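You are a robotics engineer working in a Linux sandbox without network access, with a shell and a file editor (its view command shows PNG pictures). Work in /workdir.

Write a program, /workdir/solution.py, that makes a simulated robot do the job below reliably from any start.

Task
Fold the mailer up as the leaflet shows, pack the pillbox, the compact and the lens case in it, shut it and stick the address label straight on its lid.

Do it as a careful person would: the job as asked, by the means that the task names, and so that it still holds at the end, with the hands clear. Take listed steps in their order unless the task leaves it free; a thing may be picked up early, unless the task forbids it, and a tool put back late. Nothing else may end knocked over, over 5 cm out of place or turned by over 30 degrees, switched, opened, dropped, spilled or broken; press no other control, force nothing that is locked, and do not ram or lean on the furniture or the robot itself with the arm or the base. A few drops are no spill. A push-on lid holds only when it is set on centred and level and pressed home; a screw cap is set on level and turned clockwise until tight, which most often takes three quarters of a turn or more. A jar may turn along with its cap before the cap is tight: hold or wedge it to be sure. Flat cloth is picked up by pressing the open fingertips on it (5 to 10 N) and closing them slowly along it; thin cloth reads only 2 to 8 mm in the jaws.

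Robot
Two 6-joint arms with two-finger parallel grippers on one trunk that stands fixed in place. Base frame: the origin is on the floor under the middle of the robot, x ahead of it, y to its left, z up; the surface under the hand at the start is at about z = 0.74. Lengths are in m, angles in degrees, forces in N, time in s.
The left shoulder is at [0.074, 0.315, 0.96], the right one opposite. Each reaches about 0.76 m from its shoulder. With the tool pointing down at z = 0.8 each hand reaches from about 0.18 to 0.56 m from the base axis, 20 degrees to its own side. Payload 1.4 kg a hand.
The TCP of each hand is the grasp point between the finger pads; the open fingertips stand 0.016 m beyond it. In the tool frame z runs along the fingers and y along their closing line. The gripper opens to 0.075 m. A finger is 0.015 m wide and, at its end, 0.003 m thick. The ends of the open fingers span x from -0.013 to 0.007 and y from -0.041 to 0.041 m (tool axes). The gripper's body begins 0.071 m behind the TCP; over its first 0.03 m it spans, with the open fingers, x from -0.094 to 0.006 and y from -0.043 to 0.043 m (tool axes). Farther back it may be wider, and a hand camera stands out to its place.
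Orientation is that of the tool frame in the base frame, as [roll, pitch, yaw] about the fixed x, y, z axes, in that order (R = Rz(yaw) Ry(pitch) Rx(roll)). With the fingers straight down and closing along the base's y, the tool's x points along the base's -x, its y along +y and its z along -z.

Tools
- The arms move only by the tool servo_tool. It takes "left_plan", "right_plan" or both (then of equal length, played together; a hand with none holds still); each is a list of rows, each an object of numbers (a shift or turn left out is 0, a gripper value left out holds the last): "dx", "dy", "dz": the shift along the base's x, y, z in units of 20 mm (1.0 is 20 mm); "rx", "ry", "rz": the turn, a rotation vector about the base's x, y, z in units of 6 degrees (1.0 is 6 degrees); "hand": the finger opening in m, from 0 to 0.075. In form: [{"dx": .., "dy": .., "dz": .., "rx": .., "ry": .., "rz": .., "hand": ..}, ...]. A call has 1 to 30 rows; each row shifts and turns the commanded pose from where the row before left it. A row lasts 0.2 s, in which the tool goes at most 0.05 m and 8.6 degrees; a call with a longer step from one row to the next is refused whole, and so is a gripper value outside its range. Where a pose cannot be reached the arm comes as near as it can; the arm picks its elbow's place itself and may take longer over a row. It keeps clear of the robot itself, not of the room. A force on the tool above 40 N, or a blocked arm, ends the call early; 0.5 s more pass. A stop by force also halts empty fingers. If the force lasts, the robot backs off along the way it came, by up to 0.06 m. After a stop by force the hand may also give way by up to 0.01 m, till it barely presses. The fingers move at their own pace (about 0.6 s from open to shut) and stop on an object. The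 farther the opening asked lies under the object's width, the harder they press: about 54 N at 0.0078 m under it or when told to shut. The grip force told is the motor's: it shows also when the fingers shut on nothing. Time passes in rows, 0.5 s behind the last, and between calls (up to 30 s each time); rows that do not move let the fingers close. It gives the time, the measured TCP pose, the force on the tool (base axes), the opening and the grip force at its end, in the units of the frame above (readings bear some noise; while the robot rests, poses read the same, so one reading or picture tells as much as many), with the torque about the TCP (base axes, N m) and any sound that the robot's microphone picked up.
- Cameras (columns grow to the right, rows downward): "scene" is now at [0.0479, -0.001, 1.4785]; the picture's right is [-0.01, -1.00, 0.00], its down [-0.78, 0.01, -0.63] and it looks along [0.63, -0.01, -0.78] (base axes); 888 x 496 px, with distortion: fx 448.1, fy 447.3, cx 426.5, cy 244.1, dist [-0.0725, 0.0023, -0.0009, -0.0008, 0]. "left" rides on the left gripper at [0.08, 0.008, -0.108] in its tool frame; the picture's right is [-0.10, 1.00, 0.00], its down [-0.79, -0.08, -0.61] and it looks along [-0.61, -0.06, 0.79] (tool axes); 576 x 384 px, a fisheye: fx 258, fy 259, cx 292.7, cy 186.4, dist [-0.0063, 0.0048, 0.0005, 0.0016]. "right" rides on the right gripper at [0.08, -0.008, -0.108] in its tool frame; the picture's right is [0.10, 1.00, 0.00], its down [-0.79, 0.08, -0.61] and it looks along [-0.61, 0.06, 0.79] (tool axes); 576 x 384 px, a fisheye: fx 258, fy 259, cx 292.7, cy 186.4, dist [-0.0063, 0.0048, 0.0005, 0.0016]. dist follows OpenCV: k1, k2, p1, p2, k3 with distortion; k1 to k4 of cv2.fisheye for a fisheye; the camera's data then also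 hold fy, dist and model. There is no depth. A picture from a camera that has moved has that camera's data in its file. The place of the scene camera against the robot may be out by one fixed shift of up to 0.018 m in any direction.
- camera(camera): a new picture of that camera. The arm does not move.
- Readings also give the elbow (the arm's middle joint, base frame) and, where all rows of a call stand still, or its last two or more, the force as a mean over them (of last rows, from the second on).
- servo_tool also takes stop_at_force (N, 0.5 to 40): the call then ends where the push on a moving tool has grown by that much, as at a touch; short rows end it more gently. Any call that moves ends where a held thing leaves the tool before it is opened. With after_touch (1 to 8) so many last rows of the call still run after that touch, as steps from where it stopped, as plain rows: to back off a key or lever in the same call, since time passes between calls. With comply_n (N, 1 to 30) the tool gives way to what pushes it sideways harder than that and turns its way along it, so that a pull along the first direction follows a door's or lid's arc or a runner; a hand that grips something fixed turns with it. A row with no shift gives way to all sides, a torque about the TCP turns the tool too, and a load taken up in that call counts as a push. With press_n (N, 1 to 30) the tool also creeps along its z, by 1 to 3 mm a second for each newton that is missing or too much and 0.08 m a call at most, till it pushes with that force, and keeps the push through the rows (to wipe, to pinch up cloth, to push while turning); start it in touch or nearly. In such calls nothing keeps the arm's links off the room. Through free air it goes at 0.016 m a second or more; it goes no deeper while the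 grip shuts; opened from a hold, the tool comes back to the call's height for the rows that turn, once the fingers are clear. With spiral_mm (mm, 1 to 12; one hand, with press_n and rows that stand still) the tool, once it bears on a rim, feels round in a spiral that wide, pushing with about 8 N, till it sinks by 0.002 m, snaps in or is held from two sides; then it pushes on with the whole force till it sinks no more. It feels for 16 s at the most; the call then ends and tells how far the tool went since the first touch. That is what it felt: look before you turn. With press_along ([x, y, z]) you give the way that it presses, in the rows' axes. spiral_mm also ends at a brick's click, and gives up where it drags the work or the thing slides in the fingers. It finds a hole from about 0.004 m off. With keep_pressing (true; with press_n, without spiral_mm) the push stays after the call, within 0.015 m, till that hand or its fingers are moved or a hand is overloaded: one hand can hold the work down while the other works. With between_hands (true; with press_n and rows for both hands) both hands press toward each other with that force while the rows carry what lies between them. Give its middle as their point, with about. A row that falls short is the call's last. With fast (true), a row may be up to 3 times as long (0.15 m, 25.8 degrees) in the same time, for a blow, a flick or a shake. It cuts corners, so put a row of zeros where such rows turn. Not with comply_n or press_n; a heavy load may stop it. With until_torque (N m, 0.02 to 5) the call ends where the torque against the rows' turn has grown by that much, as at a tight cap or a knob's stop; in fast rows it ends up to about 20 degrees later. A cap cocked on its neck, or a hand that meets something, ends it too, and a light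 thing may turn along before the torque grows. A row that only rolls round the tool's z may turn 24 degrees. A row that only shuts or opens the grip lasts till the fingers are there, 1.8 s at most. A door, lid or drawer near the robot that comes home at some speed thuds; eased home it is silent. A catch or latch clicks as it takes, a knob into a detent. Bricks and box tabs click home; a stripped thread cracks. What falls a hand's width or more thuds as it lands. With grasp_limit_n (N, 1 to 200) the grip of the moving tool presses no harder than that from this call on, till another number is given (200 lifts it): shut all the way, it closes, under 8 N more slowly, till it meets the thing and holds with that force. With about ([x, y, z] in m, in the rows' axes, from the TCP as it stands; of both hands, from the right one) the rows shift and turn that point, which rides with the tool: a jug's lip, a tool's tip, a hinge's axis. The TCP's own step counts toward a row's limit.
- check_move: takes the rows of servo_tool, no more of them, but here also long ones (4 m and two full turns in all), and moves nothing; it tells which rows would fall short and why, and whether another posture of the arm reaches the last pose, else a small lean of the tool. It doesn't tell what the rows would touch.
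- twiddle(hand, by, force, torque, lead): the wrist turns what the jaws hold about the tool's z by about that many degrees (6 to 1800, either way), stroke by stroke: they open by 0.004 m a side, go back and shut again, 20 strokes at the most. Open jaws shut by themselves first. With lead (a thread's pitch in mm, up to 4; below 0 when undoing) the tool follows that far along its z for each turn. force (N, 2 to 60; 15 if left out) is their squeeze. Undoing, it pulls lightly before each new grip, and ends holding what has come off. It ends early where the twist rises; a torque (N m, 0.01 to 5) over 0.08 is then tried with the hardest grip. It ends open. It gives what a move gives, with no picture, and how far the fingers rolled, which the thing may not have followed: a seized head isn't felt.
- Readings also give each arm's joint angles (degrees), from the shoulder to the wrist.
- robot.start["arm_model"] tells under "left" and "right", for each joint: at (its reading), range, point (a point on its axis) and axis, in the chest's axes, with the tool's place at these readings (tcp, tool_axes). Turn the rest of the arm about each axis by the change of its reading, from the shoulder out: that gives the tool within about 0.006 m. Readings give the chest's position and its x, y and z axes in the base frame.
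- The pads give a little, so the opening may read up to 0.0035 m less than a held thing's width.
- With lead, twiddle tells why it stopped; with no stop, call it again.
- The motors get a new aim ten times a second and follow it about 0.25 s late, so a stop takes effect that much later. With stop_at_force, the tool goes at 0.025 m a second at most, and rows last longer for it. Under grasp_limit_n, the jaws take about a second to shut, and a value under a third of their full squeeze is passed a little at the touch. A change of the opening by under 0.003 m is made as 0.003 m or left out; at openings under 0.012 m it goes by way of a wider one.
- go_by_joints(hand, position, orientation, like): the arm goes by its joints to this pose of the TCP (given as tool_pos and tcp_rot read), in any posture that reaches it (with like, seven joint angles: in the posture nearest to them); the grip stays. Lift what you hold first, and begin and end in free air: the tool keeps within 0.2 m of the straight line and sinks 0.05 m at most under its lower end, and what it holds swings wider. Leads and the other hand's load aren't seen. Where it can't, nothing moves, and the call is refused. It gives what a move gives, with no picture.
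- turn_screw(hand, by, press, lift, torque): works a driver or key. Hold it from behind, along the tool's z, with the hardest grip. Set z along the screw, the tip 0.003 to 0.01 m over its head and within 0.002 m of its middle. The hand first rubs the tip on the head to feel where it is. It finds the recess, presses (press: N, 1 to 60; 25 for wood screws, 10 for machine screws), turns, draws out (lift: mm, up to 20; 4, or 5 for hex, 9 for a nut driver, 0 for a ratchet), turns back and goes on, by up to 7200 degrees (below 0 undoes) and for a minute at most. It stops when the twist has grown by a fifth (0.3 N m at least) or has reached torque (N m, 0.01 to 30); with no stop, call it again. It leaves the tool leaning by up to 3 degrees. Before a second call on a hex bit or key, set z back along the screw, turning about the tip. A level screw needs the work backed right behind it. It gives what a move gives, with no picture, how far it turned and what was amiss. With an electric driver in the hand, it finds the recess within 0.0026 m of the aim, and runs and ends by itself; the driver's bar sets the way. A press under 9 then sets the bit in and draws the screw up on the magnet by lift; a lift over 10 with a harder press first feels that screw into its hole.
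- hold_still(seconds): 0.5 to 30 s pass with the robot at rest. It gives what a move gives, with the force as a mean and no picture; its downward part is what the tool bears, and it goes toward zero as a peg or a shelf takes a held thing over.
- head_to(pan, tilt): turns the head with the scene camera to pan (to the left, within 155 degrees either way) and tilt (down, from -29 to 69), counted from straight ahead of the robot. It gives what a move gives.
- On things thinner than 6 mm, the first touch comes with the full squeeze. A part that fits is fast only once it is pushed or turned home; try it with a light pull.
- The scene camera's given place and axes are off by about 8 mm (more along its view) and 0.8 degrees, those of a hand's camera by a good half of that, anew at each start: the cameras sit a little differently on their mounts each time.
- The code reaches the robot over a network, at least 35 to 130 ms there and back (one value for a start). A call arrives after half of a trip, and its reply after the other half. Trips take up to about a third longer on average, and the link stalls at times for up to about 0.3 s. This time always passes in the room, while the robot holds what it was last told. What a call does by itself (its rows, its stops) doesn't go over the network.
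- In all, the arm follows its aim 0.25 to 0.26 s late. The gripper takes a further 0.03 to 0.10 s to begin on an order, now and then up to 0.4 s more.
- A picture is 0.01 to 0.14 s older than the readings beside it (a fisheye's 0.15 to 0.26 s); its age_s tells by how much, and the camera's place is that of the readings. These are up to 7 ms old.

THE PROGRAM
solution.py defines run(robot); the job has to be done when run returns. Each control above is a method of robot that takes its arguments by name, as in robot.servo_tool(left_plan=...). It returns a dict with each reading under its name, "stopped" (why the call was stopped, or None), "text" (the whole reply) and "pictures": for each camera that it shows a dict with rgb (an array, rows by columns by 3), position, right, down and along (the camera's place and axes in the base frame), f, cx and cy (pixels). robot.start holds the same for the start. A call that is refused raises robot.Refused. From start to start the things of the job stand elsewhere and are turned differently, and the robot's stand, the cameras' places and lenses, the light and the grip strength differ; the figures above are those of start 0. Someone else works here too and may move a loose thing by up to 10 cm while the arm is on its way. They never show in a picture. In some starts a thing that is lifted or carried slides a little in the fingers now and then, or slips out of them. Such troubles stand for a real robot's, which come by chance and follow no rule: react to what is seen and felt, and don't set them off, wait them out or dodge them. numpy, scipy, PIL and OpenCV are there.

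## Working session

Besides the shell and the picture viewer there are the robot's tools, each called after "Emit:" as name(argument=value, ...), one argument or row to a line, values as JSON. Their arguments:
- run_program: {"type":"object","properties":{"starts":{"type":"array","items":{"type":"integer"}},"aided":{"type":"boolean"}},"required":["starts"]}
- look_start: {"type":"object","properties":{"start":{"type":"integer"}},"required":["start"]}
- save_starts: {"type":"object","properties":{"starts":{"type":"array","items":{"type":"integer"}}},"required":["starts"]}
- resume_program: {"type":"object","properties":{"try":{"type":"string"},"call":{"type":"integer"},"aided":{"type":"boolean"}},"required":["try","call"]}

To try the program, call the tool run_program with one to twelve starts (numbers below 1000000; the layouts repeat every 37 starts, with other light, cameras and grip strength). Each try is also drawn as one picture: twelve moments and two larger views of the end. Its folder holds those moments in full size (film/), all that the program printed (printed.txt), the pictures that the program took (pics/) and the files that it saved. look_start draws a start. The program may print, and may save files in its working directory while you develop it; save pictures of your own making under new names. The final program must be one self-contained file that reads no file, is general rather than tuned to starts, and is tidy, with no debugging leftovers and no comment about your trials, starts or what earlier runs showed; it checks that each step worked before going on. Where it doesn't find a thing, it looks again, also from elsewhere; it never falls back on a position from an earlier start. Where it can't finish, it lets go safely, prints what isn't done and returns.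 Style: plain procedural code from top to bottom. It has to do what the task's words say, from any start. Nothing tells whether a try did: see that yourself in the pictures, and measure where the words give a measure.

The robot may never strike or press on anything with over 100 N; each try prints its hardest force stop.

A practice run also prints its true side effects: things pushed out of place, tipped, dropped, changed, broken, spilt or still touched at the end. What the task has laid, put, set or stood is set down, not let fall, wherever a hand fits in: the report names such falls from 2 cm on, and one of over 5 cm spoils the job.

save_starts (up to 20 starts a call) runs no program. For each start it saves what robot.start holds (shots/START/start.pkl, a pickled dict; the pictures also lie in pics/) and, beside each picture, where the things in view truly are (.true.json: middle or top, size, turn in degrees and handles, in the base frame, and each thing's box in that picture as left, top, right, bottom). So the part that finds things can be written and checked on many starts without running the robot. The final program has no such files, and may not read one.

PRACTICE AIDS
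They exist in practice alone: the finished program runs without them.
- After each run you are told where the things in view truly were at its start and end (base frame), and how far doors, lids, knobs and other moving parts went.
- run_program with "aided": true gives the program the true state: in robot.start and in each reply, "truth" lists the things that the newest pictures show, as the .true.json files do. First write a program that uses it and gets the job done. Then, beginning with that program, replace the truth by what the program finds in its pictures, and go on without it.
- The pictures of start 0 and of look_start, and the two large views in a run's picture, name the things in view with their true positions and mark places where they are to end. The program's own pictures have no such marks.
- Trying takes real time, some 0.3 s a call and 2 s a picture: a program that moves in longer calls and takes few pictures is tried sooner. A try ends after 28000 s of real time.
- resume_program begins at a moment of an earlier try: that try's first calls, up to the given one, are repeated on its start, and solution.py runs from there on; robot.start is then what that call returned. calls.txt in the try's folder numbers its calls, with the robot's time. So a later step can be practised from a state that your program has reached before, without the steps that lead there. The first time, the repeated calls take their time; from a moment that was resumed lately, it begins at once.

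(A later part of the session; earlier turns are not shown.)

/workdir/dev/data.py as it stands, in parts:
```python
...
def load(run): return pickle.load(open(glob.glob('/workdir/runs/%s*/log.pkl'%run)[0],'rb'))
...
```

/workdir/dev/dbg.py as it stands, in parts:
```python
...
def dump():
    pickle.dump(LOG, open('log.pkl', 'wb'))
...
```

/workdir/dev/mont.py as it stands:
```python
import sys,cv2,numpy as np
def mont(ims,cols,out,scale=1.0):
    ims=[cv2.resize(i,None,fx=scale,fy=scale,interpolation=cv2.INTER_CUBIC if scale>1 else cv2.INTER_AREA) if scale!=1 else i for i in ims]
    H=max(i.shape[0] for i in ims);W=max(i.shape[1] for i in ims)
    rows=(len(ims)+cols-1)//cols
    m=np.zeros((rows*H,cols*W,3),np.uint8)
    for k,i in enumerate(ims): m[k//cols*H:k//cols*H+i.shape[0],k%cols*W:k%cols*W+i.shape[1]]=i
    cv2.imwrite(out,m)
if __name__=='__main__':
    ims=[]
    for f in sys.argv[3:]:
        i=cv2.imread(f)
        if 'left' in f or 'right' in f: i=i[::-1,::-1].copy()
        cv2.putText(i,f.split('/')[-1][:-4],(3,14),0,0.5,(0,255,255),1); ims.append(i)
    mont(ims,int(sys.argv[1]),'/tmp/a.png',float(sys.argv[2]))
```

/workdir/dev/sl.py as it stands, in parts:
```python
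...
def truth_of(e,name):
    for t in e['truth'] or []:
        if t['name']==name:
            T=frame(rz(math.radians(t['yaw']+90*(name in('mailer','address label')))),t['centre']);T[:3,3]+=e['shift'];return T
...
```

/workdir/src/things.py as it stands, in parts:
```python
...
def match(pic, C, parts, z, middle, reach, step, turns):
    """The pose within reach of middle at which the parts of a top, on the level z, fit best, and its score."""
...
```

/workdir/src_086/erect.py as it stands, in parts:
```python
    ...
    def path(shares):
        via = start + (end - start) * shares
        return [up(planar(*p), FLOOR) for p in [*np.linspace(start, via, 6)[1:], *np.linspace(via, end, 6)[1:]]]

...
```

Emit:
run_program(
  starts=[118,120,132,133,134,138,144,147],
  aided=true,
)

```text
start 118: the program ran to its end; ended at 1241 s after 776 calls; force stops 0; side effects: none; picture: runs/087_start118/film.png
truly, at the start (base frame, m): mailer middle [0.45, -0.112, 0.741], turned -117.0 degrees; pillbox middle [0.629, 0.223, 0.759], turned -167.0 degrees; mailer inside top [0.454, -0.114, 0.743], turned -117.0 degrees; compact middle [0.611, 0.301, 0.758], turned -167.0 degrees; lens case middle [0.593, 0.379, 0.758], turned -167.0 degrees; address label middle [0.465, -0.418, 0.815], turned -115.0 degrees; mailer right inner wall middle [0.363, -0.28, 0.741], turned to 0.0 degrees (shut 90.0, open 0.0); label feeder middle [0.499, -0.434, 0.777], turned -115.0 degrees; mailer right wall top middle [0.379, -0.249, 0.741], turned to 0.0 degrees (shut 90.0, open 0.0); mailer right outer wall middle [0.395, -0.219, 0.741], turned to -0.0 degrees (shut 90.0, open 0.0); mailer right front ear middle [0.323, -0.17, 0.741], turned to -0.0 degrees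 (shut 90.0, open 0.0); mailer right back ear middle [0.477, -0.249, 0.741], turned to 0.0 degrees (shut 90.0, open 0.0); mailer right lid wing middle [0.559, -0.281, 0.741], turned to 0.0 degrees (shut 90.0, open 0.0); lost property board middle [0.61, 0.306, 0.745], turned -167.0 degrees
truly, at the end (base frame, m): address label middle [0.428, -0.03, 0.804], turned -91.0 degrees; label feeder middle [0.499, -0.434, 0.777], turned -115.0 degrees; mailer left wall top middle [0.43, 0.074, 0.805], turned to 86.4 degrees (shut 90.0, open 0.0); mailer right wall top middle [0.427, -0.097, 0.805], turned to 87.0 degrees (shut 90.0, open 0.0); mailer right outer wall middle [0.426, -0.1, 0.773], turned to 89.6 degrees (shut 90.0, open 0.0); mailer left outer wall middle [0.43, 0.077, 0.773], turned to 89.6 degrees (shut 90.0, open 0.0); lost property board middle [0.61, 0.306, 0.745], turned -167.0 degrees; mailer right inner wall middle [0.427, -0.093, 0.774], turned to 92.4 degrees (shut 90.0, open 0.0); mailer left inner wall middle [0.43, 0.07, 0.774], turned to 92.9 degrees (shut 90.0, open 0.0)
truly, parts that move: mailer right inner wall turns from 90 (shut) to 0 (open) degrees: 0 at the start, -0.1 to 133 on the way, 92.4 at the end; mailer right wall top turns from 90 (shut) to 0 (open) degrees: 0 at the start, -0.4 to 89 on the way, 87 at the end; mailer right outer wall turns from 90 (shut) to 0 (open) degrees: -0 at the start, -2.1 to 90.4 on the way, 89.6 at the end; mailer right front ear turns from 90 (shut) to 0 (open) degrees: -0 at the start, -77.3 to 171.5 on the way, 89.5 at the end; mailer right back ear turns from 90 (shut) to 0 (open) degrees: 0 at the start, 0 to 160 on the way, 89.5 at the end; mailer right lid wing turns from 90 (shut) to 0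 (open) degrees: 0 at the start, -1.5 to 164.7 on the way, 92.4 at the end; mailer left front ear turns from 90 (shut) to 0 (open) degrees: -0 at the start, -77.3 to 168.1 on the way, 89.5 at the end; mailer front wall turns from 90 (shut) to 0 (open) degrees: 0 at the start, -40.1 to 160.8 on the way, 89.4 at the end
The mailer is packed, shut and labelled.

start 120: the program ran to its end; ended at 1360 s after 801 calls; force stops 0; side effects: none; picture: runs/087_start120/film.png
truly, at the start (base frame, m): mailer middle [0.4, -0.105, 0.741], turned -96.0 degrees; pillbox middle [0.618, 0.364, 0.759], turned -34.0 degrees; mailer inside top [0.404, -0.106, 0.743], turned -96.0 degrees; compact middle [0.574, 0.298, 0.758], turned -34.0 degrees; lens case middle [0.529, 0.231, 0.758], turned -34.0 degrees; address label middle [0.395, -0.475, 0.815], turned -82.0 degrees; mailer front wall middle [0.313, -0.096, 0.741], turned to 0.0 degrees (shut 90.0, open 0.0); mailer right front ear middle [0.302, -0.205, 0.741], turned to -0.0 degrees (shut 90.0, open 0.0); mailer right outer wall middle [0.387, -0.225, 0.741], turned to -0.0 degrees (shut 90.0, open 0.0); mailer left front ear middle [0.325, 0.013, 0.741], turned to -0.0 degrees (shut 90.0, open 0.0); mailer right wall top middle [0.383, -0.259, 0.741], turned to 0.0 degrees (shut 90.0, open 0.0); mailer left outer wall middle [0.413, 0.014, 0.741], turned to -0.0 degrees (shut 90.0, open 0.0); mailer back wall middle [0.487, -0.115, 0.741], turned to -0.0 degrees (shut 90.0, open 0.0); mailer right inner wall middle [0.379, -0.293, 0.741], turned to 0.0 degrees (shut 90.0, open 0.0); mailer right back ear middle [0.474, -0.224, 0.741], turned to 0.0 degrees (shut 90.0, open 0.0); mailer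 left wall top middle [0.416, 0.049, 0.741], turned to 0.0 degrees (shut 90.0, open 0.0)
truly, at the end (base frame, m): address label middle [0.434, -0.064, 0.804], turned -91.0 degrees; label feeder middle [0.432, -0.47, 0.777], turned -82.0 degrees; mailer right wall top middle [0.433, -0.13, 0.805], turned to 85.5 degrees (shut 90.0, open 0.0); mailer right outer wall middle [0.433, -0.134, 0.773], turned to 89.6 degrees (shut 90.0, open 0.0); mailer right inner wall middle [0.433, -0.127, 0.774], turned to 93.9 degrees (shut 90.0, open 0.0); mailer lid middle [0.434, -0.045, 0.802], turned to 91.5 degrees (shut 90.0, open 0.0); lost property board middle [0.571, 0.294, 0.745], turned -34.0 degrees; mailer front wall middle [0.377, -0.045, 0.773], turned to 89.4 degrees (shut 90.0, open 0.0); mailer tuck flap middle [0.38, -0.045, 0.772], turned to 88.1 degrees (shut 90.0, open 0.0)
truly, parts that move: mailer front wall turns from 90 (shut) to 0 (open) degrees: 0 at the start, -40.1 to 160.4 on the way, 89.4 at the end; mailer right front ear turns from 90 (shut) to 0 (open) degrees: -0 at the start, -76 to 167 on the way, 89.5 at the end; mailer right outer wall turns from 90 (shut) to 0 (open) degrees: -0 at the start, -1.6 to 90.4 on the way, 89.6 at the end; mailer left front ear turns from 90 (shut) to 0 (open) degrees: -0 at the start, -76 to 168.3 on the way, 89.6 at the end; mailer right wall top turns from 90 (shut) to 0 (open) degrees: 0 at the start, -0.6 to 88.3 on the way, 85.5 at the end; mailer left outer wall turns from 90 (shut) to 0 (open) degrees: -0 at the start, -1.6 to 90.5 on the way, 89.6 at the end; mailer back wall turns from 90 (shut) to 0 (open) degrees: -0 at the start, -0.3 to 114.6 on the way, 90.9 at the end; mailer right inner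 wall turns from 90 (shut) to 0 (open) degrees: 0 at the start, -0.3 to 135.2 on the way, 93.9 at the end
The mailer is packed, shut and labelled.

start 132: the program ran to its end; ended at 174 s after 116 calls; force stops 0; side effects: lp box is still touched; picture: runs/087_start132/film.png
truly, at the start (base frame, m): mailer middle [0.372, 0.006, 0.741], turned -105.0 degrees; pillbox middle [0.612, 0.245, 0.759], turned -123.0 degrees; mailer inside top [0.375, 0.005, 0.743], turned -105.0 degrees; compact middle [0.544, 0.288, 0.758], turned -123.0 degrees; lens case middle [0.477, 0.332, 0.758], turned -123.0 degrees; address label middle [0.342, -0.439, 0.815], turned -83.0 degrees; mailer right front ear middle [0.259, -0.077, 0.741], turned to -0.0 degrees (shut 90.0, open 0.0); mailer right outer wall middle [0.34, -0.11, 0.741], turned to -0.0 degrees (shut 90.0, open 0.0); mailer right wall top middle [0.331, -0.143, 0.741], turned to 0.0 degrees (shut 90.0, open 0.0); mailer front wall middle [0.287, 0.029, 0.741], turned to 0.0 degrees (shut 90.0, open 0.0); mailer right inner wall middle [0.322, -0.176, 0.741], turned to 0.0 degrees (shut 90.0, open 0.0); mailer right back ear middle [0.426, -0.123, 0.741], turned to 0.0 degrees (shut 90.0, open 0.0); mailer back wall middle [0.457, -0.017, 0.741], turned to -0.0 degrees (shut 90.0, open 0.0); mailer left front ear middle [0.317, 0.135, 0.741], turned to -0.0 degrees (shut 90.0, open 0.0); mailer left outer wall middle [0.403, 0.122, 0.741], turned to -0.0 degrees (shut 90.0, open 0.0); mailer right lid wing middle [0.514, -0.136, 0.741], turned to 0.0 degrees (shut 90.0, open 0.0)
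truly, at the end (base frame, m): mailer middle [0.374, 0.004, 0.742], turned -105.0 degrees; pillbox middle [0.612, 0.245, 0.759], turned -123.0 degrees; mailer inside top [0.377, 0.003, 0.743], turned -105.0 degrees; compact middle [0.544, 0.288, 0.758], turned -123.0 degrees; lens case middle [0.477, 0.332, 0.758], turned -123.0 degrees; address label middle [0.342, -0.439, 0.815], turned -83.0 degrees; mailer front wall middle [0.29, 0.026, 0.75], turned to 16.0 degrees (shut 90.0, open 0.0); mailer right front ear middle [0.263, -0.08, 0.75], turned to 0.0 degrees (shut 90.0, open 0.0); mailer right outer wall middle [0.343, -0.112, 0.742], turned to 0.0 degrees (shut 90.0, open 0.0); mailer right wall top middle [0.335, -0.145, 0.742], turned to -0.0 degrees (shut 90.0, open 0.0); mailer left front ear middle [0.318, 0.132, 0.75], turned to 0.0 degrees (shut 90.0, open 0.0); mailer right inner wall middle [0.326, -0.179, 0.742], turned to 0.0 degrees (shut 90.0, open 0.0); mailer back wall middle [0.459, -0.018, 0.742], turned to -0.0 degrees (shut 90.0, open 0.0); mailer left outer wall middle [0.404, 0.121, 0.742], turned to 0.1 degrees (shut 90.0, open 0.0); mailer right back ear middle [0.43, -0.124, 0.742], turned to 0.0 degrees (shut 90.0, open 0.0); mailer left wall top middle [0.412, 0.154, 0.742], turned to 0.0 degrees (shut 90.0, open 0.0)
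truly, parts that move: mailer right front ear turns from 90 (shut) to 0 (open) degrees: -0 at the start, -0 to -0 on the way, 0 at the end; mailer right outer wall turns from 90 (shut) to 0 (open) degrees: -0 at the start, -0 to -0 on the way, 0 at the end; mailer right wall top turns from 90 (shut) to 0 (open) degrees: 0 at the start, 0 to 0 on the way, -0 at the end; mailer front wall turns from 90 (shut) to 0 (open) degrees: 0 at the start, 0 to 42 on the way, 16 at the end; mailer right inner wall turns from 90 (shut) to 0 (open) degrees: 0 at the start, 0 to 0 on the way, 0 at the end; mailer right back ear turns from 90 (shut) to 0 (open) degrees: 0 at the start, 0 to 0 on the way, 0 at the end; mailer back wall turns from 90 (shut) to 0 (open) degrees: -0 at the start, -0 to -0 on the way, -0 at the end; mailer left front ear turns from 90 (shut) to 0 (open) degrees: -0 at the start, -0 to -0 on the way, 0 at the end
Stopped at raising the back wall: an arm could not get where it had to.
Not done: raising the back wall, raising the front wall, lifting the right side, lifting the left side, folding the left ears in, folding the right ears in, locking the right side wall, locking the left side wall, packing the pillbox, packing the compact, packing the lens case, folding the left wing in, folding the right wing in, shutting the lid, sticking the label on.

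start 133: the program ran to its end; ended at 1176 s after 741 calls; force stops 0; side effects: none; picture: runs/087_start133/film.png
truly, at the start (base frame, m): mailer middle [0.366, 0.001, 0.741], turned -86.0 degrees; pillbox middle [0.484, 0.271, 0.759], turned 175.0 degrees; mailer inside top [0.37, 0.001, 0.743], turned -86.0 degrees; compact middle [0.492, 0.351, 0.758], turned 175.0 degrees; lens case middle [0.499, 0.431, 0.758], turned 175.0 degrees; address label middle [0.343, -0.358, 0.815], turned -100.0 degrees; mailer right front ear middle [0.288, -0.115, 0.741], turned to -0.0 degrees (shut 90.0, open 0.0); mailer front wall middle [0.279, -0.006, 0.741], turned to 0.0 degrees (shut 90.0, open 0.0); mailer right outer wall middle [0.375, -0.119, 0.741], turned to -0.0 degrees (shut 90.0, open 0.0); mailer right wall top middle [0.377, -0.154, 0.741], turned to 0.0 degrees (shut 90.0, open 0.0); mailer left front ear middle [0.272, 0.104, 0.741], turned to -0.0 degrees (shut 90.0, open 0.0); mailer right inner wall middle [0.38, -0.188, 0.741], turned to 0.0 degrees (shut 90.0, open 0.0); mailer right back ear middle [0.461, -0.103, 0.741], turned to 0.0 degrees (shut 90.0, open 0.0); mailer back wall middle [0.454, 0.007, 0.741], turned to -0.0 degrees (shut 90.0, open 0.0); mailer left outer wall middle [0.358, 0.12, 0.741], turned to -0.0 degrees (shut 90.0, open 0.0); mailer left wall top middle [0.355, 0.155, 0.741], turned to 0.0 degrees (shut 90.0, open 0.0)
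truly, at the end (base frame, m): address label middle [0.436, -0.036, 0.804], turned -90.0 degrees; label feeder middle [0.38, -0.365, 0.777], turned -100.0 degrees; lost property board middle [0.492, 0.356, 0.745], turned 175.0 degrees; mailer right wall top middle [0.433, -0.109, 0.805], turned to 85.1 degrees (shut 90.0, open 0.0); mailer right outer wall middle [0.433, -0.112, 0.773], turned to 89.6 degrees (shut 90.0, open 0.0); mailer right inner wall middle [0.433, -0.105, 0.774], turned to 94.3 degrees (shut 90.0, open 0.0); mailer left wall top middle [0.434, 0.062, 0.805], turned to 87.2 degrees (shut 90.0, open 0.0)
truly, parts that move: mailer right front ear turns from 90 (shut) to 0 (open) degrees: -0 at the start, -76.2 to 166.6 on the way, 89.5 at the end; mailer front wall turns from 90 (shut) to 0 (open) degrees: 0 at the start, -40.3 to 160.5 on the way, 89.4 at the end; mailer right outer wall turns from 90 (shut) to 0 (open) degrees: -0 at the start, -2.2 to 90.4 on the way, 89.6 at the end; mailer right wall top turns from 90 (shut) to 0 (open) degrees: 0 at the start, -0.1 to 87.5 on the way, 85.1 at the end; mailer left front ear turns from 90 (shut) to 0 (open) degrees: -0 at the start, -76.2 to 165.1 on the way, 89.5 at the end; mailer right inner wall turns from 90 (shut) to 0 (open) degrees: 0 at the start, -0.1 to 131.6 on the way, 94.3 at the end; mailer right back ear turns from 90 (shut) to 0 (open) degrees: 0 at the start, 0 to 157.8 on the way, 89.5 at the end; mailer back wall turns from 90 (shut) to 0 (open) degrees: -0 at the start, -0.2 to 116.8 on the way, 90.9 at the end
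The mailer is packed, shut and labelled.

start 134: the program ran to its end; ended at 1267 s after 803 calls; force stops 2, the hardest at 40 N; side effects: none; picture: runs/087_start134/film.png
truly, at the start (base frame, m): mailer middle [0.381, 0.038, 0.741], turned -76.0 degrees; pillbox middle [0.558, 0.475, 0.759], turned -26.0 degrees; mailer inside top [0.385, 0.039, 0.743], turned -76.0 degrees; compact middle [0.522, 0.403, 0.758], turned -26.0 degrees; lens case middle [0.487, 0.332, 0.758], turned -26.0 degrees; address label middle [0.348, -0.372, 0.815], turned -76.0 degrees; mailer front wall middle [0.296, 0.017, 0.741], turned to 0.0 degrees (shut 90.0, open 0.0); mailer right front ear middle [0.323, -0.09, 0.741], turned to -0.0 degrees (shut 90.0, open 0.0); mailer right outer wall middle [0.41, -0.079, 0.741], turned to -0.0 degrees (shut 90.0, open 0.0); mailer right wall top middle [0.418, -0.113, 0.741], turned to 0.0 degrees (shut 90.0, open 0.0); mailer left front ear middle [0.271, 0.124, 0.741], turned to -0.0 degrees (shut 90.0, open 0.0); mailer right inner wall middle [0.426, -0.146, 0.741], turned to 0.0 degrees (shut 90.0, open 0.0); mailer left outer wall middle [0.353, 0.154, 0.741], turned to -0.0 degrees (shut 90.0, open 0.0); mailer right back ear middle [0.491, -0.049, 0.741], turned to 0.0 degrees (shut 90.0, open 0.0); mailer back wall middle [0.467, 0.058, 0.741], turned to -0.0 degrees (shut 90.0, open 0.0); mailer left wall top middle [0.345, 0.188, 0.741], turned to 0.0 degrees (shut 90.0, open 0.0)
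truly, at the end (base frame, m): mailer middle [0.417, -0.087, 0.741], turned -89.0 degrees; address label middle [0.421, -0.101, 0.804], turned -89.0 degrees; label feeder middle [0.384, -0.363, 0.777], turned -76.0 degrees; mailer right wall top middle [0.418, -0.173, 0.805], turned to 86.0 degrees (shut 90.0, open 0.0); mailer right outer wall middle [0.418, -0.176, 0.773], turned to 89.6 degrees (shut 90.0, open 0.0); mailer right inner wall middle [0.418, -0.169, 0.774], turned to 93.3 degrees (shut 90.0, open 0.0); mailer right lid wing middle [0.419, -0.163, 0.779], turned to 92.8 degrees (shut 90.0, open 0.0); lost property board middle [0.52, 0.399, 0.745], turned -26.0 degrees; mailer lid middle [0.417, -0.087, 0.802], turned to 91.5 degrees (shut 90.0, open 0.0); mailer front wall middle [0.36, -0.088, 0.773], turned to 89.4 degrees (shut 90.0, open 0.0); mailer tuck flap middle [0.363, -0.088, 0.772], turned to 88.1 degrees (shut 90.0, open 0.0)
truly, parts that move: mailer front wall turns from 90 (shut) to 0 (open) degrees: 0 at the start, -40.2 to 160.5 on the way, 89.4 at the end; mailer right front ear turns from 90 (shut) to 0 (open) degrees: -0 at the start, -76.5 to 163.1 on the way, 89.5 at the end; mailer right outer wall turns from 90 (shut) to 0 (open) degrees: -0 at the start, -2.3 to 90.4 on the way, 89.6 at the end; mailer right wall top turns from 90 (shut) to 0 (open) degrees: 0 at the start, -0.1 to 88.4 on the way, 86 at the end; mailer left front ear turns from 90 (shut) to 0 (open) degrees: -0 at the start, -76.5 to 166.8 on the way, 89.8 at the end; mailer right inner wall turns from 90 (shut) to 0 (open) degrees: 0 at the start, 0 to 131.4 on the way, 93.3 at the end; mailer left outer wall turns from 90 (shut) to 0 (open) degrees: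 -0 at the start, -2.2 to 90.5 on the way, 89.6 at the end; mailer right back ear turns from 90 (shut) to 0 (open) degrees: 0 at the start, -0.4 to 162.3 on the way, 89.5 at the end
The mailer is packed, shut and labelled.

start 138: the program ran to its end; ended at 1019 s after 622 calls; force stops 0; side effects: none; picture: runs/087_start138/film.png
truly, at the start (base frame, m): mailer middle [0.439, 0.108, 0.741], turned -76.0 degrees; pillbox middle [0.543, 0.363, 0.759], turned 81.0 degrees; mailer inside top [0.443, 0.109, 0.743], turned -76.0 degrees; compact middle [0.622, 0.35, 0.758], turned 81.0 degrees; lens case middle [0.701, 0.337, 0.758], turned 81.0 degrees; address label middle [0.558, -0.338, 0.815], turned -119.0 degrees; mailer right front ear middle [0.381, -0.019, 0.741], turned to -0.0 degrees (shut 90.0, open 0.0); mailer front wall middle [0.354, 0.088, 0.741], turned to -0.0 degrees (shut 90.0, open 0.0); mailer right outer wall middle [0.467, -0.008, 0.741], turned to -0.0 degrees (shut 90.0, open 0.0); mailer right wall top middle [0.475, -0.042, 0.741], turned to 0.0 degrees (shut 90.0, open 0.0); mailer left front ear middle [0.329, 0.195, 0.741], turned to -0.0 degrees (shut 90.0, open 0.0); mailer right inner wall middle [0.484, -0.075, 0.741], turned to 0.0 degrees (shut 90.0, open 0.0); mailer left outer wall middle [0.411, 0.225, 0.741], turned to -0.0 degrees (shut 90.0, open 0.0); mailer right back ear middle [0.549, 0.022, 0.741], turned to 0.0 degrees (shut 90.0, open 0.0); mailer back wall middle [0.525, 0.129, 0.741], turned to -0.0 degrees (shut 90.0, open 0.0); mailer left wall top middle [0.402, 0.259, 0.741], turned to 0.0 degrees (shut 90.0, open 0.0)
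truly, at the end (base frame, m): mailer middle [0.418, 0.012, 0.741], turned -86.0 degrees; pillbox middle [0.45, 0.011, 0.752], turned -89.0 degrees; mailer inside top [0.422, 0.012, 0.743], turned -86.0 degrees; compact middle [0.406, 0.041, 0.751], turned 85.0 degrees; lens case middle [0.701, 0.337, 0.758], turned 81.0 degrees; address label middle [0.558, -0.338, 0.815], turned -119.0 degrees; mailer left lid wing middle [0.469, 0.116, 0.86], turned to -0.9 degrees (shut 90.0, open 0.0); mailer right lid wing middle [0.482, -0.085, 0.86], turned to -0.5 degrees (shut 90.0, open 0.0); label feeder middle [0.591, -0.357, 0.777], turned -119.0 degrees; mailer right wall top middle [0.424, -0.073, 0.805], turned to 86.5 degrees (shut 90.0, open 0.0); mailer left wall top middle [0.412, 0.097, 0.805], turned to 86.9 degrees (shut 90.0, open 0.0); mailer right outer wall middle [0.424, -0.077, 0.773], turned to 89.6 degrees (shut 90.0, open 0.0); mailer left outer wall middle [0.412, 0.1, 0.773], turned to 89.6 degrees (shut 90.0, open 0.0); mailer right inner wall middle [0.423, -0.07, 0.774], turned to 92.8 degrees (shut 90.0, open 0.0); mailer left inner wall middle [0.412, 0.093, 0.774], turned to 92.4 degrees (shut 90.0, open 0.0)
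truly, parts that move: mailer right front ear turns from 90 (shut) to 0 (open) degrees: -0 at the start, -75.5 to 167.6 on the way, 89.5 at the end; mailer front wall turns from 90 (shut) to 0 (open) degrees: -0 at the start, -46.6 to 160.3 on the way, 89.4 at the end; mailer right outer wall turns from 90 (shut) to 0 (open) degrees: -0 at the start, -2.7 to 90.4 on the way, 89.6 at the end; mailer right wall top turns from 90 (shut) to 0 (open) degrees: 0 at the start, -0.3 to 88.7 on the way, 86.5 at the end; mailer left front ear turns from 90 (shut) to 0 (open) degrees: -0 at the start, -75.5 to 165.3 on the way, 89.5 at the end; mailer right inner wall turns from 90 (shut) to 0 (open) degrees: 0 at the start, -0.1 to 133.2 on the way, 92.8 at the end; mailer left outer wall turns from 90 (shut) to 0 (open) degrees: -0 at the start, -2.7 to 90.5 on the way, 89.6 at the end; mailer right back ear turns from 90 (shut) to 0 (open) degrees: 0 at the start, -2 to 162.1 on the way, 89.5 at the end
Stopped at packing the lens case: the lens case was moved.
Not done: packing the lens case, folding the left wing in, folding the right wing in, shutting the lid, sticking the label on.

start 144: the program ran to its end; ended at 281 s after 155 calls; force stops 0; side effects: none; picture: runs/087_start144/film.png
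truly, at the start (base frame, m): mailer middle [0.439, 0.04, 0.741], turned -73.0 degrees; pillbox middle [0.448, 0.436, 0.759], turned 113.0 degrees; mailer inside top [0.443, 0.042, 0.743], turned -73.0 degrees; compact middle [0.521, 0.467, 0.758], turned 113.0 degrees; lens case middle [0.595, 0.498, 0.758], turned 113.0 degrees; address label middle [0.438, -0.31, 0.815], turned -128.0 degrees; label feeder middle [0.468, -0.334, 0.777], turned -128.0 degrees; mailer right front ear middle [0.388, -0.09, 0.741], turned to -0.0 degrees (shut 90.0, open 0.0); mailer right inner wall middle [0.493, -0.141, 0.741], turned to 0.0 degrees (shut 90.0, open 0.0); lost property board middle [0.526, 0.469, 0.745], turned 113.0 degrees; mailer right wall top middle [0.484, -0.108, 0.741], turned to 0.0 degrees (shut 90.0, open 0.0); mailer right outer wall middle [0.474, -0.074, 0.741], turned to -0.0 degrees (shut 90.0, open 0.0)
truly, at the end (base frame, m): mailer middle [0.494, 0.052, 0.742], turned -74.0 degrees; pillbox middle [0.448, 0.436, 0.759], turned 113.0 degrees; mailer inside top [0.498, 0.053, 0.743], turned -74.0 degrees; compact middle [0.521, 0.467, 0.758], turned 113.0 degrees; lens case middle [0.595, 0.498, 0.758], turned 113.0 degrees; address label middle [0.438, -0.31, 0.815], turned -128.0 degrees; label feeder middle [0.468, -0.334, 0.777], turned -128.0 degrees; mailer left inner wall middle [0.443, 0.234, 0.742], turned to -0.0 degrees (shut 90.0, open 0.0); lost property board middle [0.526, 0.469, 0.745], turned 113.0 degrees; mailer left wall top middle [0.452, 0.201, 0.742], turned to -0.0 degrees (shut 90.0, open 0.0); mailer left front ear middle [0.389, 0.137, 0.763], turned to 0.0 degrees (shut 90.0, open 0.0); mailer left outer wall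 middle [0.462, 0.168, 0.742], turned to 0.0 degrees (shut 90.0, open 0.0); mailer left back ear middle [0.548, 0.181, 0.742], turned to 0.0 degrees (shut 90.0, open 0.0)
truly, parts that move: mailer right front ear turns from 90 (shut) to 0 (open) degrees: -0 at the start, -0 to -0 on the way, 0 at the end; mailer right inner wall turns from 90 (shut) to 0 (open) degrees: 0 at the start, 0 to 0 on the way, 0 at the end; mailer right wall top turns from 90 (shut) to 0 (open) degrees: 0 at the start, 0 to 0 on the way, -0 at the end; mailer right outer wall turns from 90 (shut) to 0 (open) degrees: -0 at the start, -0 to 0.1 on the way, -0 at the end; mailer left inner wall turns from 90 (shut) to 0 (open) degrees: 0 at the start, 0 to 0 on the way, -0 at the end; mailer left wall top turns from 90 (shut) to 0 (open) degrees: 0 at the start, 0 to 0 on the way, -0 at the end; mailer left outer wall turns from 90 (shut) to 0 (open) degrees: -0 at the start, -0 to 0.2 on the way, 0 at the end; mailer left front ear turns from 90 (shut) to 0 (open) degrees: -0 at the start, -0 to -0 on the way, 0 at the end
Stopped at raising the back wall: a flap was missed.
Not done: raising the back wall, raising the front wall, lifting the right side, lifting the left side, folding the left ears in, folding the right ears in, locking the right side wall, locking the left side wall, packing the pillbox, packing the compact, packing the lens case, folding the left wing in, folding the right wing in, shutting the lid, sticking the label on.

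start 147: the program ran to its end; ended at 1170 s after 649 calls; force stops 1, the hardest at 40 N; side effects: none; picture: runs/087_start147/film.png
truly, at the start (base frame, m): mailer middle [0.459, 0.001, 0.741], turned -35.0 degrees; pillbox middle [0.491, 0.332, 0.759], turned 90.0 degrees; mailer inside top [0.461, 0.004, 0.743], turned -35.0 degrees; compact middle [0.571, 0.332, 0.758], turned 90.0 degrees; lens case middle [0.651, 0.332, 0.758], turned 90.0 degrees; address label middle [0.431, -0.405, 0.815], turned -112.0 degrees; mailer front wall middle [0.409, -0.071, 0.741], turned to 0.0 degrees (shut 90.0, open 0.0); mailer left front ear middle [0.319, -0.007, 0.741], turned to -0.0 degrees (shut 90.0, open 0.0); mailer right front ear middle [0.499, -0.133, 0.741], turned to -0.0 degrees (shut 90.0, open 0.0); mailer left outer wall middle [0.361, 0.07, 0.741], turned to -0.0 degrees (shut 90.0, open 0.0); mailer left wall top middle [0.333, 0.09, 0.741], turned to 0.0 degrees (shut 90.0, open 0.0); mailer left inner wall middle [0.305, 0.11, 0.741], turned to 0.0 degrees (shut 90.0, open 0.0); mailer right outer wall middle [0.557, -0.068, 0.741], turned to -0.0 degrees (shut 90.0, open 0.0); mailer back wall middle [0.51, 0.073, 0.741], turned to -0.0 degrees (shut 90.0, open 0.0); mailer left back ear middle [0.419, 0.135, 0.741], turned to 0.0 degrees (shut 90.0, open 0.0); mailer right wall top middle [0.586, -0.089, 0.741], turned to 0.0 degrees (shut 90.0, open 0.0)
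truly, at the end (base frame, m): mailer middle [0.432, 0.002, 0.741], turned -88.0 degrees; pillbox middle [0.468, -0.005, 0.752], turned 88.0 degrees; mailer inside top [0.436, 0.002, 0.743], turned -88.0 degrees; compact middle [0.423, 0.031, 0.751], turned 107.0 degrees; lens case middle [0.653, 0.338, 0.758], turned 91.0 degrees; address label middle [0.431, -0.405, 0.815], turned -112.0 degrees; label feeder middle [0.466, -0.42, 0.777], turned -112.0 degrees; mailer right lid wing middle [0.495, -0.096, 0.86], turned to -0.5 degrees (shut 90.0, open 0.0); mailer right wall top middle [0.435, -0.083, 0.805], turned to 86.7 degrees (shut 90.0, open 0.0); mailer left lid wing middle [0.487, 0.105, 0.86], turned to -0.8 degrees (shut 90.0, open 0.0); mailer right outer wall middle [0.435, -0.086, 0.773], turned to 89.6 degrees (shut 90.0, open 0.0); mailer left wall top middle [0.429, 0.087, 0.805], turned to 87.3 degrees (shut 90.0, open 0.0); mailer right inner wall middle [0.435, -0.079, 0.774], turned to 92.6 degrees (shut 90.0, open 0.0); lost property board middle [0.578, 0.337, 0.745], turned 91.0 degrees; mailer left outer wall middle [0.428, 0.091, 0.773], turned to 89.6 degrees (shut 90.0, open 0.0); mailer tuck flap middle [0.493, 0.005, 0.942], turned to 0.3 degrees (shut 90.0, open 0.0)
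truly, parts that move: mailer front wall turns from 90 (shut) to 0 (open) degrees: 0 at the start, -39.9 to 160.3 on the way, 89.4 at the end; mailer left front ear turns from 90 (shut) to 0 (open) degrees: -0 at the start, -75.7 to 164.1 on the way, 89.5 at the end; mailer right front ear turns from 90 (shut) to 0 (open) degrees: -0 at the start, -75.7 to 166.9 on the way, 89.5 at the end; mailer left outer wall turns from 90 (shut) to 0 (open) degrees: -0 at the start, -0.7 to 90.5 on the way, 89.6 at the end; mailer left wall top turns from 90 (shut) to 0 (open) degrees: 0 at the start, -0.1 to 88.3 on the way, 87.3 at the end; mailer left inner wall turns from 90 (shut) to 0 (open) degrees: 0 at the start, -0.1 to 138.5 on the way, 92 at the end; mailer right outer wall turns from 90 (shut) to 0 (open) degrees: -0 at the start, -0.8 to 90.4 on the way, 89.6 at the end; mailer back wall turns from 90 (shut) to 0 (open) degrees: -0 at the start, -0.3 to 135.6 on the way, 89.4 at the end
Stopped at packing the lens case: the lens case was moved.
Not done: packing the lens case, folding the left wing in, folding the right wing in, shutting the lid, sticking the label on.
```

```bash
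cd /workdir && for s in 132 144; do echo "=== $s"; awk '/===== finding the board/{p=1} p' runs/087_start$s/log.txt | cut -c1-260 | head -60; done
```

```text
=== 132
53/95 ===== finding the board and the feeder 00:27:19
54/95 spot board 2.26 [557. 266. 750.] 52 err [17.2 -6.5] -5
55/95 spot label 2.59 [ 317. -459.  815.] 4 err [-24.8  -1.5] -4
57/99 ===== raising the back wall 00:27:26
57/99 front hand ['0.06', '0.16']
57/99 work place -0.025 right
59/103 look 18 q 0.73/0.73 err [-0.1 -0.3] -3
66/116 squeezed 0.0706 0.1
75/131 SAID right hand out of reach, approached as far as the arm can: row 4 (row 4: the arm would meet the robot's body; short by 0.018 m and 4.0 degrees)
75/131 TROUBLE an arm could not get where it had to
76/131   pic 19 scene trouble | front=16 box 373 4 -15 tilt 0
84/140 SAID right hand out of reach, approached as far as the arm can: row 1 (row 1: the arm would meet the robot's body; short by 0.027 m and 1.0 degrees)
87/143 SAID right hand out of reach, approached as far as the arm can: row 1 (row 1: the arm would meet the robot's body; short by 0.025 m and 1.0 degrees)
88/143 look 20 q 0.74/0.74 err [ 2.  -0.9] -2 front=10(16) back=-0(-0)
88/143 front hand ['0.07', '0.18']
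88/143 work place -0.025 right
89/147 SAID right hand out of reach, approached as far as the arm can: row 1 (row 1: the arm would meet the robot's body; short by 0.047 m and 1.0 degrees)
89/147 TROUBLE an arm could not get where it had to
90/147   pic 21 scene trouble |
98/155 SAID right hand out of reach, approached as far as the arm can: row 1 (row 1: the arm would meet the robot's body; short by 0.026 m and 1.0 degrees)
101/158 SAID right hand out of reach, approached as far as the arm can: row 1 (row 1: the arm would meet the robot's body; short by 0.027 m and 1.0 degrees)
102/158 look 22 q 0.75/0.75 err [ 2.  -0.7] -2 front=10(16) back=-0(-0)
102/158 front hand ['0.07', '0.18']
102/158 work place -0.025 right
103/162 SAID right hand out of reach, approached as far as the arm can: row 1 (row 1: the arm would meet the robot's body; short by 0.046 m and 1.0 degrees)
103/162 TROUBLE an arm could not get where it had to
104/162   pic 23 scene trouble |
112/171 SAID right hand out of reach, approached as far as the arm can: row 1 (row 1: the arm would meet the robot's body; short by 0.026 m and 1.0 degrees)
115/174 SAID right hand out of reach, approached as far as the arm can: row 1 (row 1: the arm would meet the robot's body; short by 0.025 m and 1.0 degrees)
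116/174   pic 24 scene end |
116/174 END 00:29:12
=== 144
48/93 ===== finding the board and the feeder 00:27:07
49/93 spot board 2.06 [525. 479. 750.] -68 err [-4.8  5.9] -0
50/93 spot label 2.16 [ 443. -307.  815.] -38 err [ 1.2 -1.1] 0
52/97 ===== raising the back wall 00:27:16
52/97 front hand ['0.46', '-0.76']
52/97 work place 0.060 left
54/102 look 18 q 0.59/0.59 err [0.2 0.1] 0
61/116 squeezed 0.0694 1.5
71/138 squeezed 0.0614 -5.2
77/151   pic 19 scene  | box 435 39 17 tilt 0
77/151 look 19 q 0.63/0.63 err [ 0.6 -0.3] 0 front=27()
83/164 clamped a flap 0.0 42.2
83/164 TROUBLE a flap was missed
84/164   pic 20 scene trouble | front=25 box 468 46 16 tilt 0
95/179   pic 21 scene  | box 461 45 16 tilt 0
95/179 look 21 q 0.54/0.54 err [-2.2 -1.2] 1 front=25() back=1()
95/179 front hand ['0.54', '-1.21']
95/179 work place 0.060 left
97/186 look 22 q 0.55/0.55 err [-2.7 -1.3] 1
104/199 squeezed 0.0551 -6.1
110/212   pic 23 scene  | box 456 43 16 tilt 0
110/212 look 23 q 0.54/0.54 err [ 0.7 -0.1] 1 front=34()
120/230 clamped a flap 0.0073 6.9
120/230 TROUBLE a flap was missed
121/230   pic 24 scene trouble | front=78 box 461 42 18 tilt 0
132/245   pic 25 scene  | box 479 48 16 tilt 0
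132/245 look 25 q 0.52/0.52 err [-1.3 -0. ] 1 front=44() back=1()
132/245 front hand ['0.57', '-1.70']
132/245 work place 0.060 left
143/266 clamped a flap 0.007 10.9
143/266 TROUBLE a flap was missed
144/266   pic 26 scene trouble | front=73 box 488 48 17 tilt 0
155/281   pic 27 scene end | box 494 52 16 tilt 0
155/281 END 00:31:06
```

```bash
cd /workdir && for s in 138 147; do echo "=== $s"; awk '/===== packing the lens/{p=1} p' runs/087_start$s/log.txt | cut -c1-200 | head -50; done
```

```text
=== 138
563/945 ===== packing the lens case 00:48:55
565/946 look 105 q 0.44/0.44 err [-4.3 -1.5] -2 lid=-2()
567/946 spot board 2.47 [643. 332. 750.] 80 
567/946 spot lens case 2.09 [718. 317. 767.] -103 err [ 8.1 -8.5] -4
571/955 hover lens case 1.14 [  4. -30.   0.] -142.0
571/955 TROUBLE the lens case was moved
572/955   pic 109 scene trouble |
583/970 look 110 q 0.44/0.44 err [-4.3 -1.5] -2
585/972 look 111 q 0.44/0.44 err [-4.3 -1.5] -2 lid=-2()
587/972 spot board 2.48 [643. 332. 750.] 80 
587/972 spot lens case 2.09 [718. 317. 767.] -104 err [ 8.1 -8.5] -4
590/979 hover lens case 1.09 [ 18. -28.   0.] -101.0
590/979 TROUBLE the lens case was moved
591/979   pic 115 scene trouble |
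602/994 look 116 q 0.44/0.44 err [-4.3 -1.5] -2
604/996 look 117 q 0.44/0.44 err [-4.3 -1.5] -2 lid=-2()
606/996 spot board 2.48 [643. 332. 750.] 80 
606/996 spot lens case 2.08 [718. 317. 767.] -104 err [ 8.1 -8.5] -4
610/1004 hover lens case 1.06 [ 28. -28.   0.] -92.0
610/1004 TROUBLE the lens case was moved
611/1004   pic 121 scene trouble |
622/1018   pic 122 scene end |
622/1018 END 00:50:11
=== 147
590/1092 ===== packing the lens case 00:51:57
592/1093 look 101 q 0.44/0.44 err [-3.6  2.7] -2 lid=-2()
594/1093 spot board 2.43 [587. 319. 750.] -90 err [ 9.1 -3.6] -0
594/1093 spot lens case 2.03 [664. 319. 767.] -92 err [11.1 -4.6] -3
597/1101 hover lens case 1.32 [  3. -29.   0.] -161.5
597/1101 TROUBLE the lens case was moved
598/1101   pic 105 scene trouble |
609/1116 look 106 q 0.44/0.44 err [-3.6  2.7] -2
611/1119 look 107 q 0.44/0.44 err [-3.6  2.7] -2 lid=-2()
613/1119 spot board 2.43 [587. 319. 750.] -90 err [ 9.1 -3.6] -0
613/1119 spot lens case 2.04 [664. 319. 767.] -92 err [11.1 -4.6] -2
617/1127 hover lens case 1.32 [  2. -29.   0.] -159.5
617/1127 TROUBLE the lens case was moved
618/1127   pic 111 scene trouble |
629/1143 look 112 q 0.44/0.44 err [-3.6  2.7] -2
631/1145 look 113 q 0.44/0.44 err [-3.6  2.7] -2 lid=-2()
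633/1145 spot board 2.43 [587. 319. 750.] -90 err [ 9.1 -3.6] -0
633/1145 spot lens case 2.04 [664. 319. 767.] -92 err [11.1 -4.6] -3
637/1154 hover lens case 1.33 [  1. -30.   0.] -163.0
637/1154 TROUBLE the lens case was moved
638/1154   pic 117 scene trouble |
649/1170   pic 118 scene end |
649/1170 END 00:53:16
```

```bash
cd /workdir && cat dev/pics.py | head -30; cat dev/sl.py; python3 dev/pics.py 087_start138 2 1 107 108 113 114
```

```text
# python3 dev/pics.py RUN cols scale idx...
import sys,pickle,cv2,glob
sys.path.append('/workdir/dev')
from mont import mont
d=glob.glob('/workdir/runs/%s*'%sys.argv[1])[0]
L=pickle.load(open(d+'/log.pkl','rb'))
ims=[]
for a in sys.argv[4:]:
    a,*crop=a.split(':')
    e=L[int(a)];i=cv2.imdecode(e['pic']['rgb'],1)[...,::-1].copy()
    if e['cam']!='scene': i=i[::-1,::-1].copy()
    if crop:
        x0,y0,x1,y1=map(int,crop[0].split(','));i=i[y0:y1,x0:x1].copy()
    cv2.putText(i,'%s %s %s'%(a,e['cam'],e['tag']),(3,14),0,0.5,(0,255,255),1);ims.append(i)
mont(ims,int(sys.argv[2]),'/tmp/a.png',float(sys.argv[3]))
# dev only: load the src modules
import sys,pickle,json,glob,time
sys.path.append('/workdir/dev')
from mont import mont
ORDER=['kin','cam','model','tips','motion','flat','card','things','look','erect','pack','shut','label','main']
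import os
for _f in ORDER:
    if os.path.exists(f'/workdir/src/{_f}.py'): exec(compile(open(f'/workdir/src/{_f}.py').read(),f'/workdir/src/{_f}.py','exec'))
np.set_printoptions(precision=1,suppress=True,linewidth=200)
LAY=pickle.load(open('/workdir/dev/lay.pkl','rb'))
def note(*a): pass
class R: pass
def start(i):
    r=R();r.start=pickle.load(open('/workdir/shots/%d/start.pkl'%i,'rb'));begin(r);return r.start['pictures']['scene']
_LOGS={}
def getlog(run):
    if run not in _LOGS: _LOGS[run]=pickle.load(open(glob.glob('/workdir/runs/%s*'%run)[0]+'/log.pkl','rb'))
    return _LOGS[run]
def entry(run,k):
    e=getlog(run)[k]
    S.clear();S.update(pickle.loads(pickle.dumps(e['S'])));S['reply']=e['r']
    pic=dict(e['pic'],rgb=cv2.imdecode(e['pic']['rgb'],1))
    return e,pic
def truth_of(e,name):
    for t in e['truth'] or []:
        if t['name']==name:
            T=frame(rz(math.radians(t['yaw']+90*(name in('mailer','address label')))),t['centre']);T[:3,3]+=e['shift'];return T
def draw_edges(pic,C,B,angles,scale=3,crop=(330,170,620,400)):
    im=cv2.resize(pic['rgb'],None,fx=scale,fy=scale,interpolation=cv2.INTER_CUBIC)
    P=card_edges(angles,apply(inv(B),C[:3,3]))[0]
    for u in project(pic,C,apply(B,P)): cv2.circle(im,tuple(np.round((u+0.5)*scale-0.5).astype(int)),1,(255,0,0),-1)
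    x0,y0,x1,y1=[c*scale for c in crop];return im[y0:y1,x0:x1]
```

View /tmp/a.png

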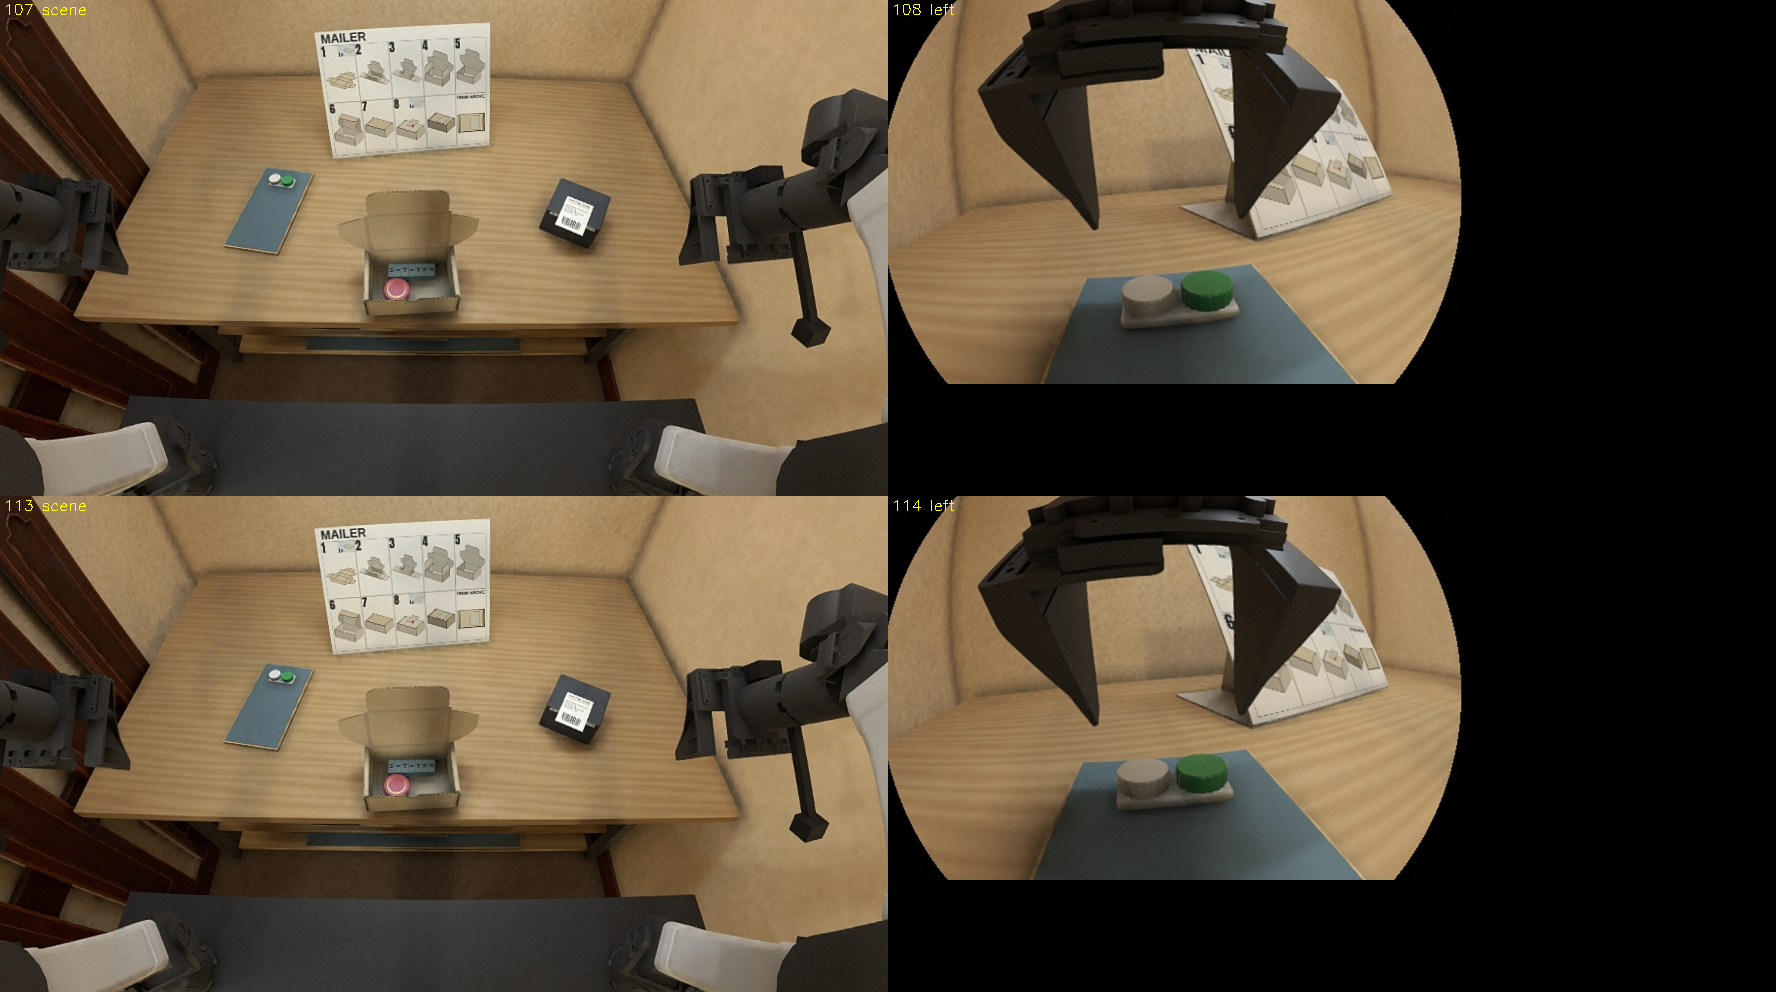

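```bash
cd /workdir && ls dev/*.py | tr '\n' ' '; nproc; cat > dev/hov.py <<'E'
# all hover / spot pictures of the small things and the label, with the truth
exec(open('/workdir/dev/sl.py').read())
import re
cases=[]
for d in sorted(glob.glob('/workdir/runs/08[0-9]_*')):
    run=d.split('/')[-1]
    if not os.path.exists(d+'/log.pkl') or not os.path.exists(d+'/log.txt'): continue
    L=pickle.load(open(d+'/log.pkl','rb'))
    bycall={e['call']:k for k,e in enumerate(L)}
    for l in open(d+'/log.txt'):
        m=re.match(r'(\d+)/\d+ (hover|spot|packed) (pillbox|compact|lens case|label)',l)
        if m and int(m.group(1)) in bycall:
            e=L[bycall[int(m.group(1))]]
            T=truth_of(e,{'label':'address label'}.get(m.group(3),m.group(3)))
            cases.append((run,bycall[int(m.group(1))],m.group(2),m.group(3),e,T))
pickle.dump(cases,open('/workdir/dev/cases.pkl','wb'))
import collections
print(collections.Counter((c[2],c[3],c[5] is not None) for c in cases))
E
python3 dev/hov.py
```

```text
dev/act.py dev/air.py dev/ang.py dev/build.py dev/cam.py dev/card.py dev/clear.py dev/data.py dev/dbg.py dev/dry.py dev/ed.py dev/ends.py dev/exp1.py dev/exp10.py dev/exp11.py dev/exp12.py dev/exp13.py dev/exp14.py dev/exp15.py dev/exp16.py dev/exp17.py dev/exp18.py dev/exp19.py dev/exp2.py dev/exp20.py dev/exp21.py dev/exp22.py dev/exp23.py dev/exp24.py dev/exp25.py dev/exp26.py dev/exp27.py dev/exp28.py dev/exp29.py dev/exp3.py dev/exp30.py dev/exp31.py dev/exp32.py dev/exp33.py dev/exp34.py dev/exp35.py dev/exp36.py dev/exp37.py dev/exp38.py dev/exp39.py dev/exp4.py dev/exp40.py dev/exp41.py dev/exp42.py dev/exp43.py dev/exp44.py dev/exp45.py dev/exp46.py dev/exp47.py dev/exp5.py dev/exp6.py dev/exp7.py dev/exp8.py dev/exp9.py dev/fake.py dev/flat.py dev/geo.py dev/kin.py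 dev/lib.py dev/model.py dev/mont.py dev/motion.py dev/motion0.py dev/paths.py dev/pics.py dev/reach.py dev/show.py dev/sl.py dev/t1.py dev/t10.py dev/t11.py dev/t12.py dev/t13.py dev/t14.py dev/t15.py dev/t16.py dev/t17.py dev/t18.py dev/t19.py dev/t2.py dev/t20.py dev/t21.py dev/t22.py dev/t23.py dev/t3.py dev/t4.py dev/t5.py dev/t6.py dev/t7.py dev/t8.py dev/t9.py dev/tc.py dev/tf.py dev/things.py dev/tips.py dev/tlog.py dev/tthings.py 2
Counter({('spot', 'lens case', True): 63, ('spot', 'compact', True): 45, ('spot', 'label', True): 38, ('spot', 'pillbox', True): 31, ('hover', 'pillbox', True): 31, ('hover', 'lens case', True): 18, ('hover', 'label', True): 14, ('hover', 'compact', True): 14, ('packed', 'pillbox', True): 12, ('packed', 'compact', True): 12, ('packed', 'lens case', True): 10})
```

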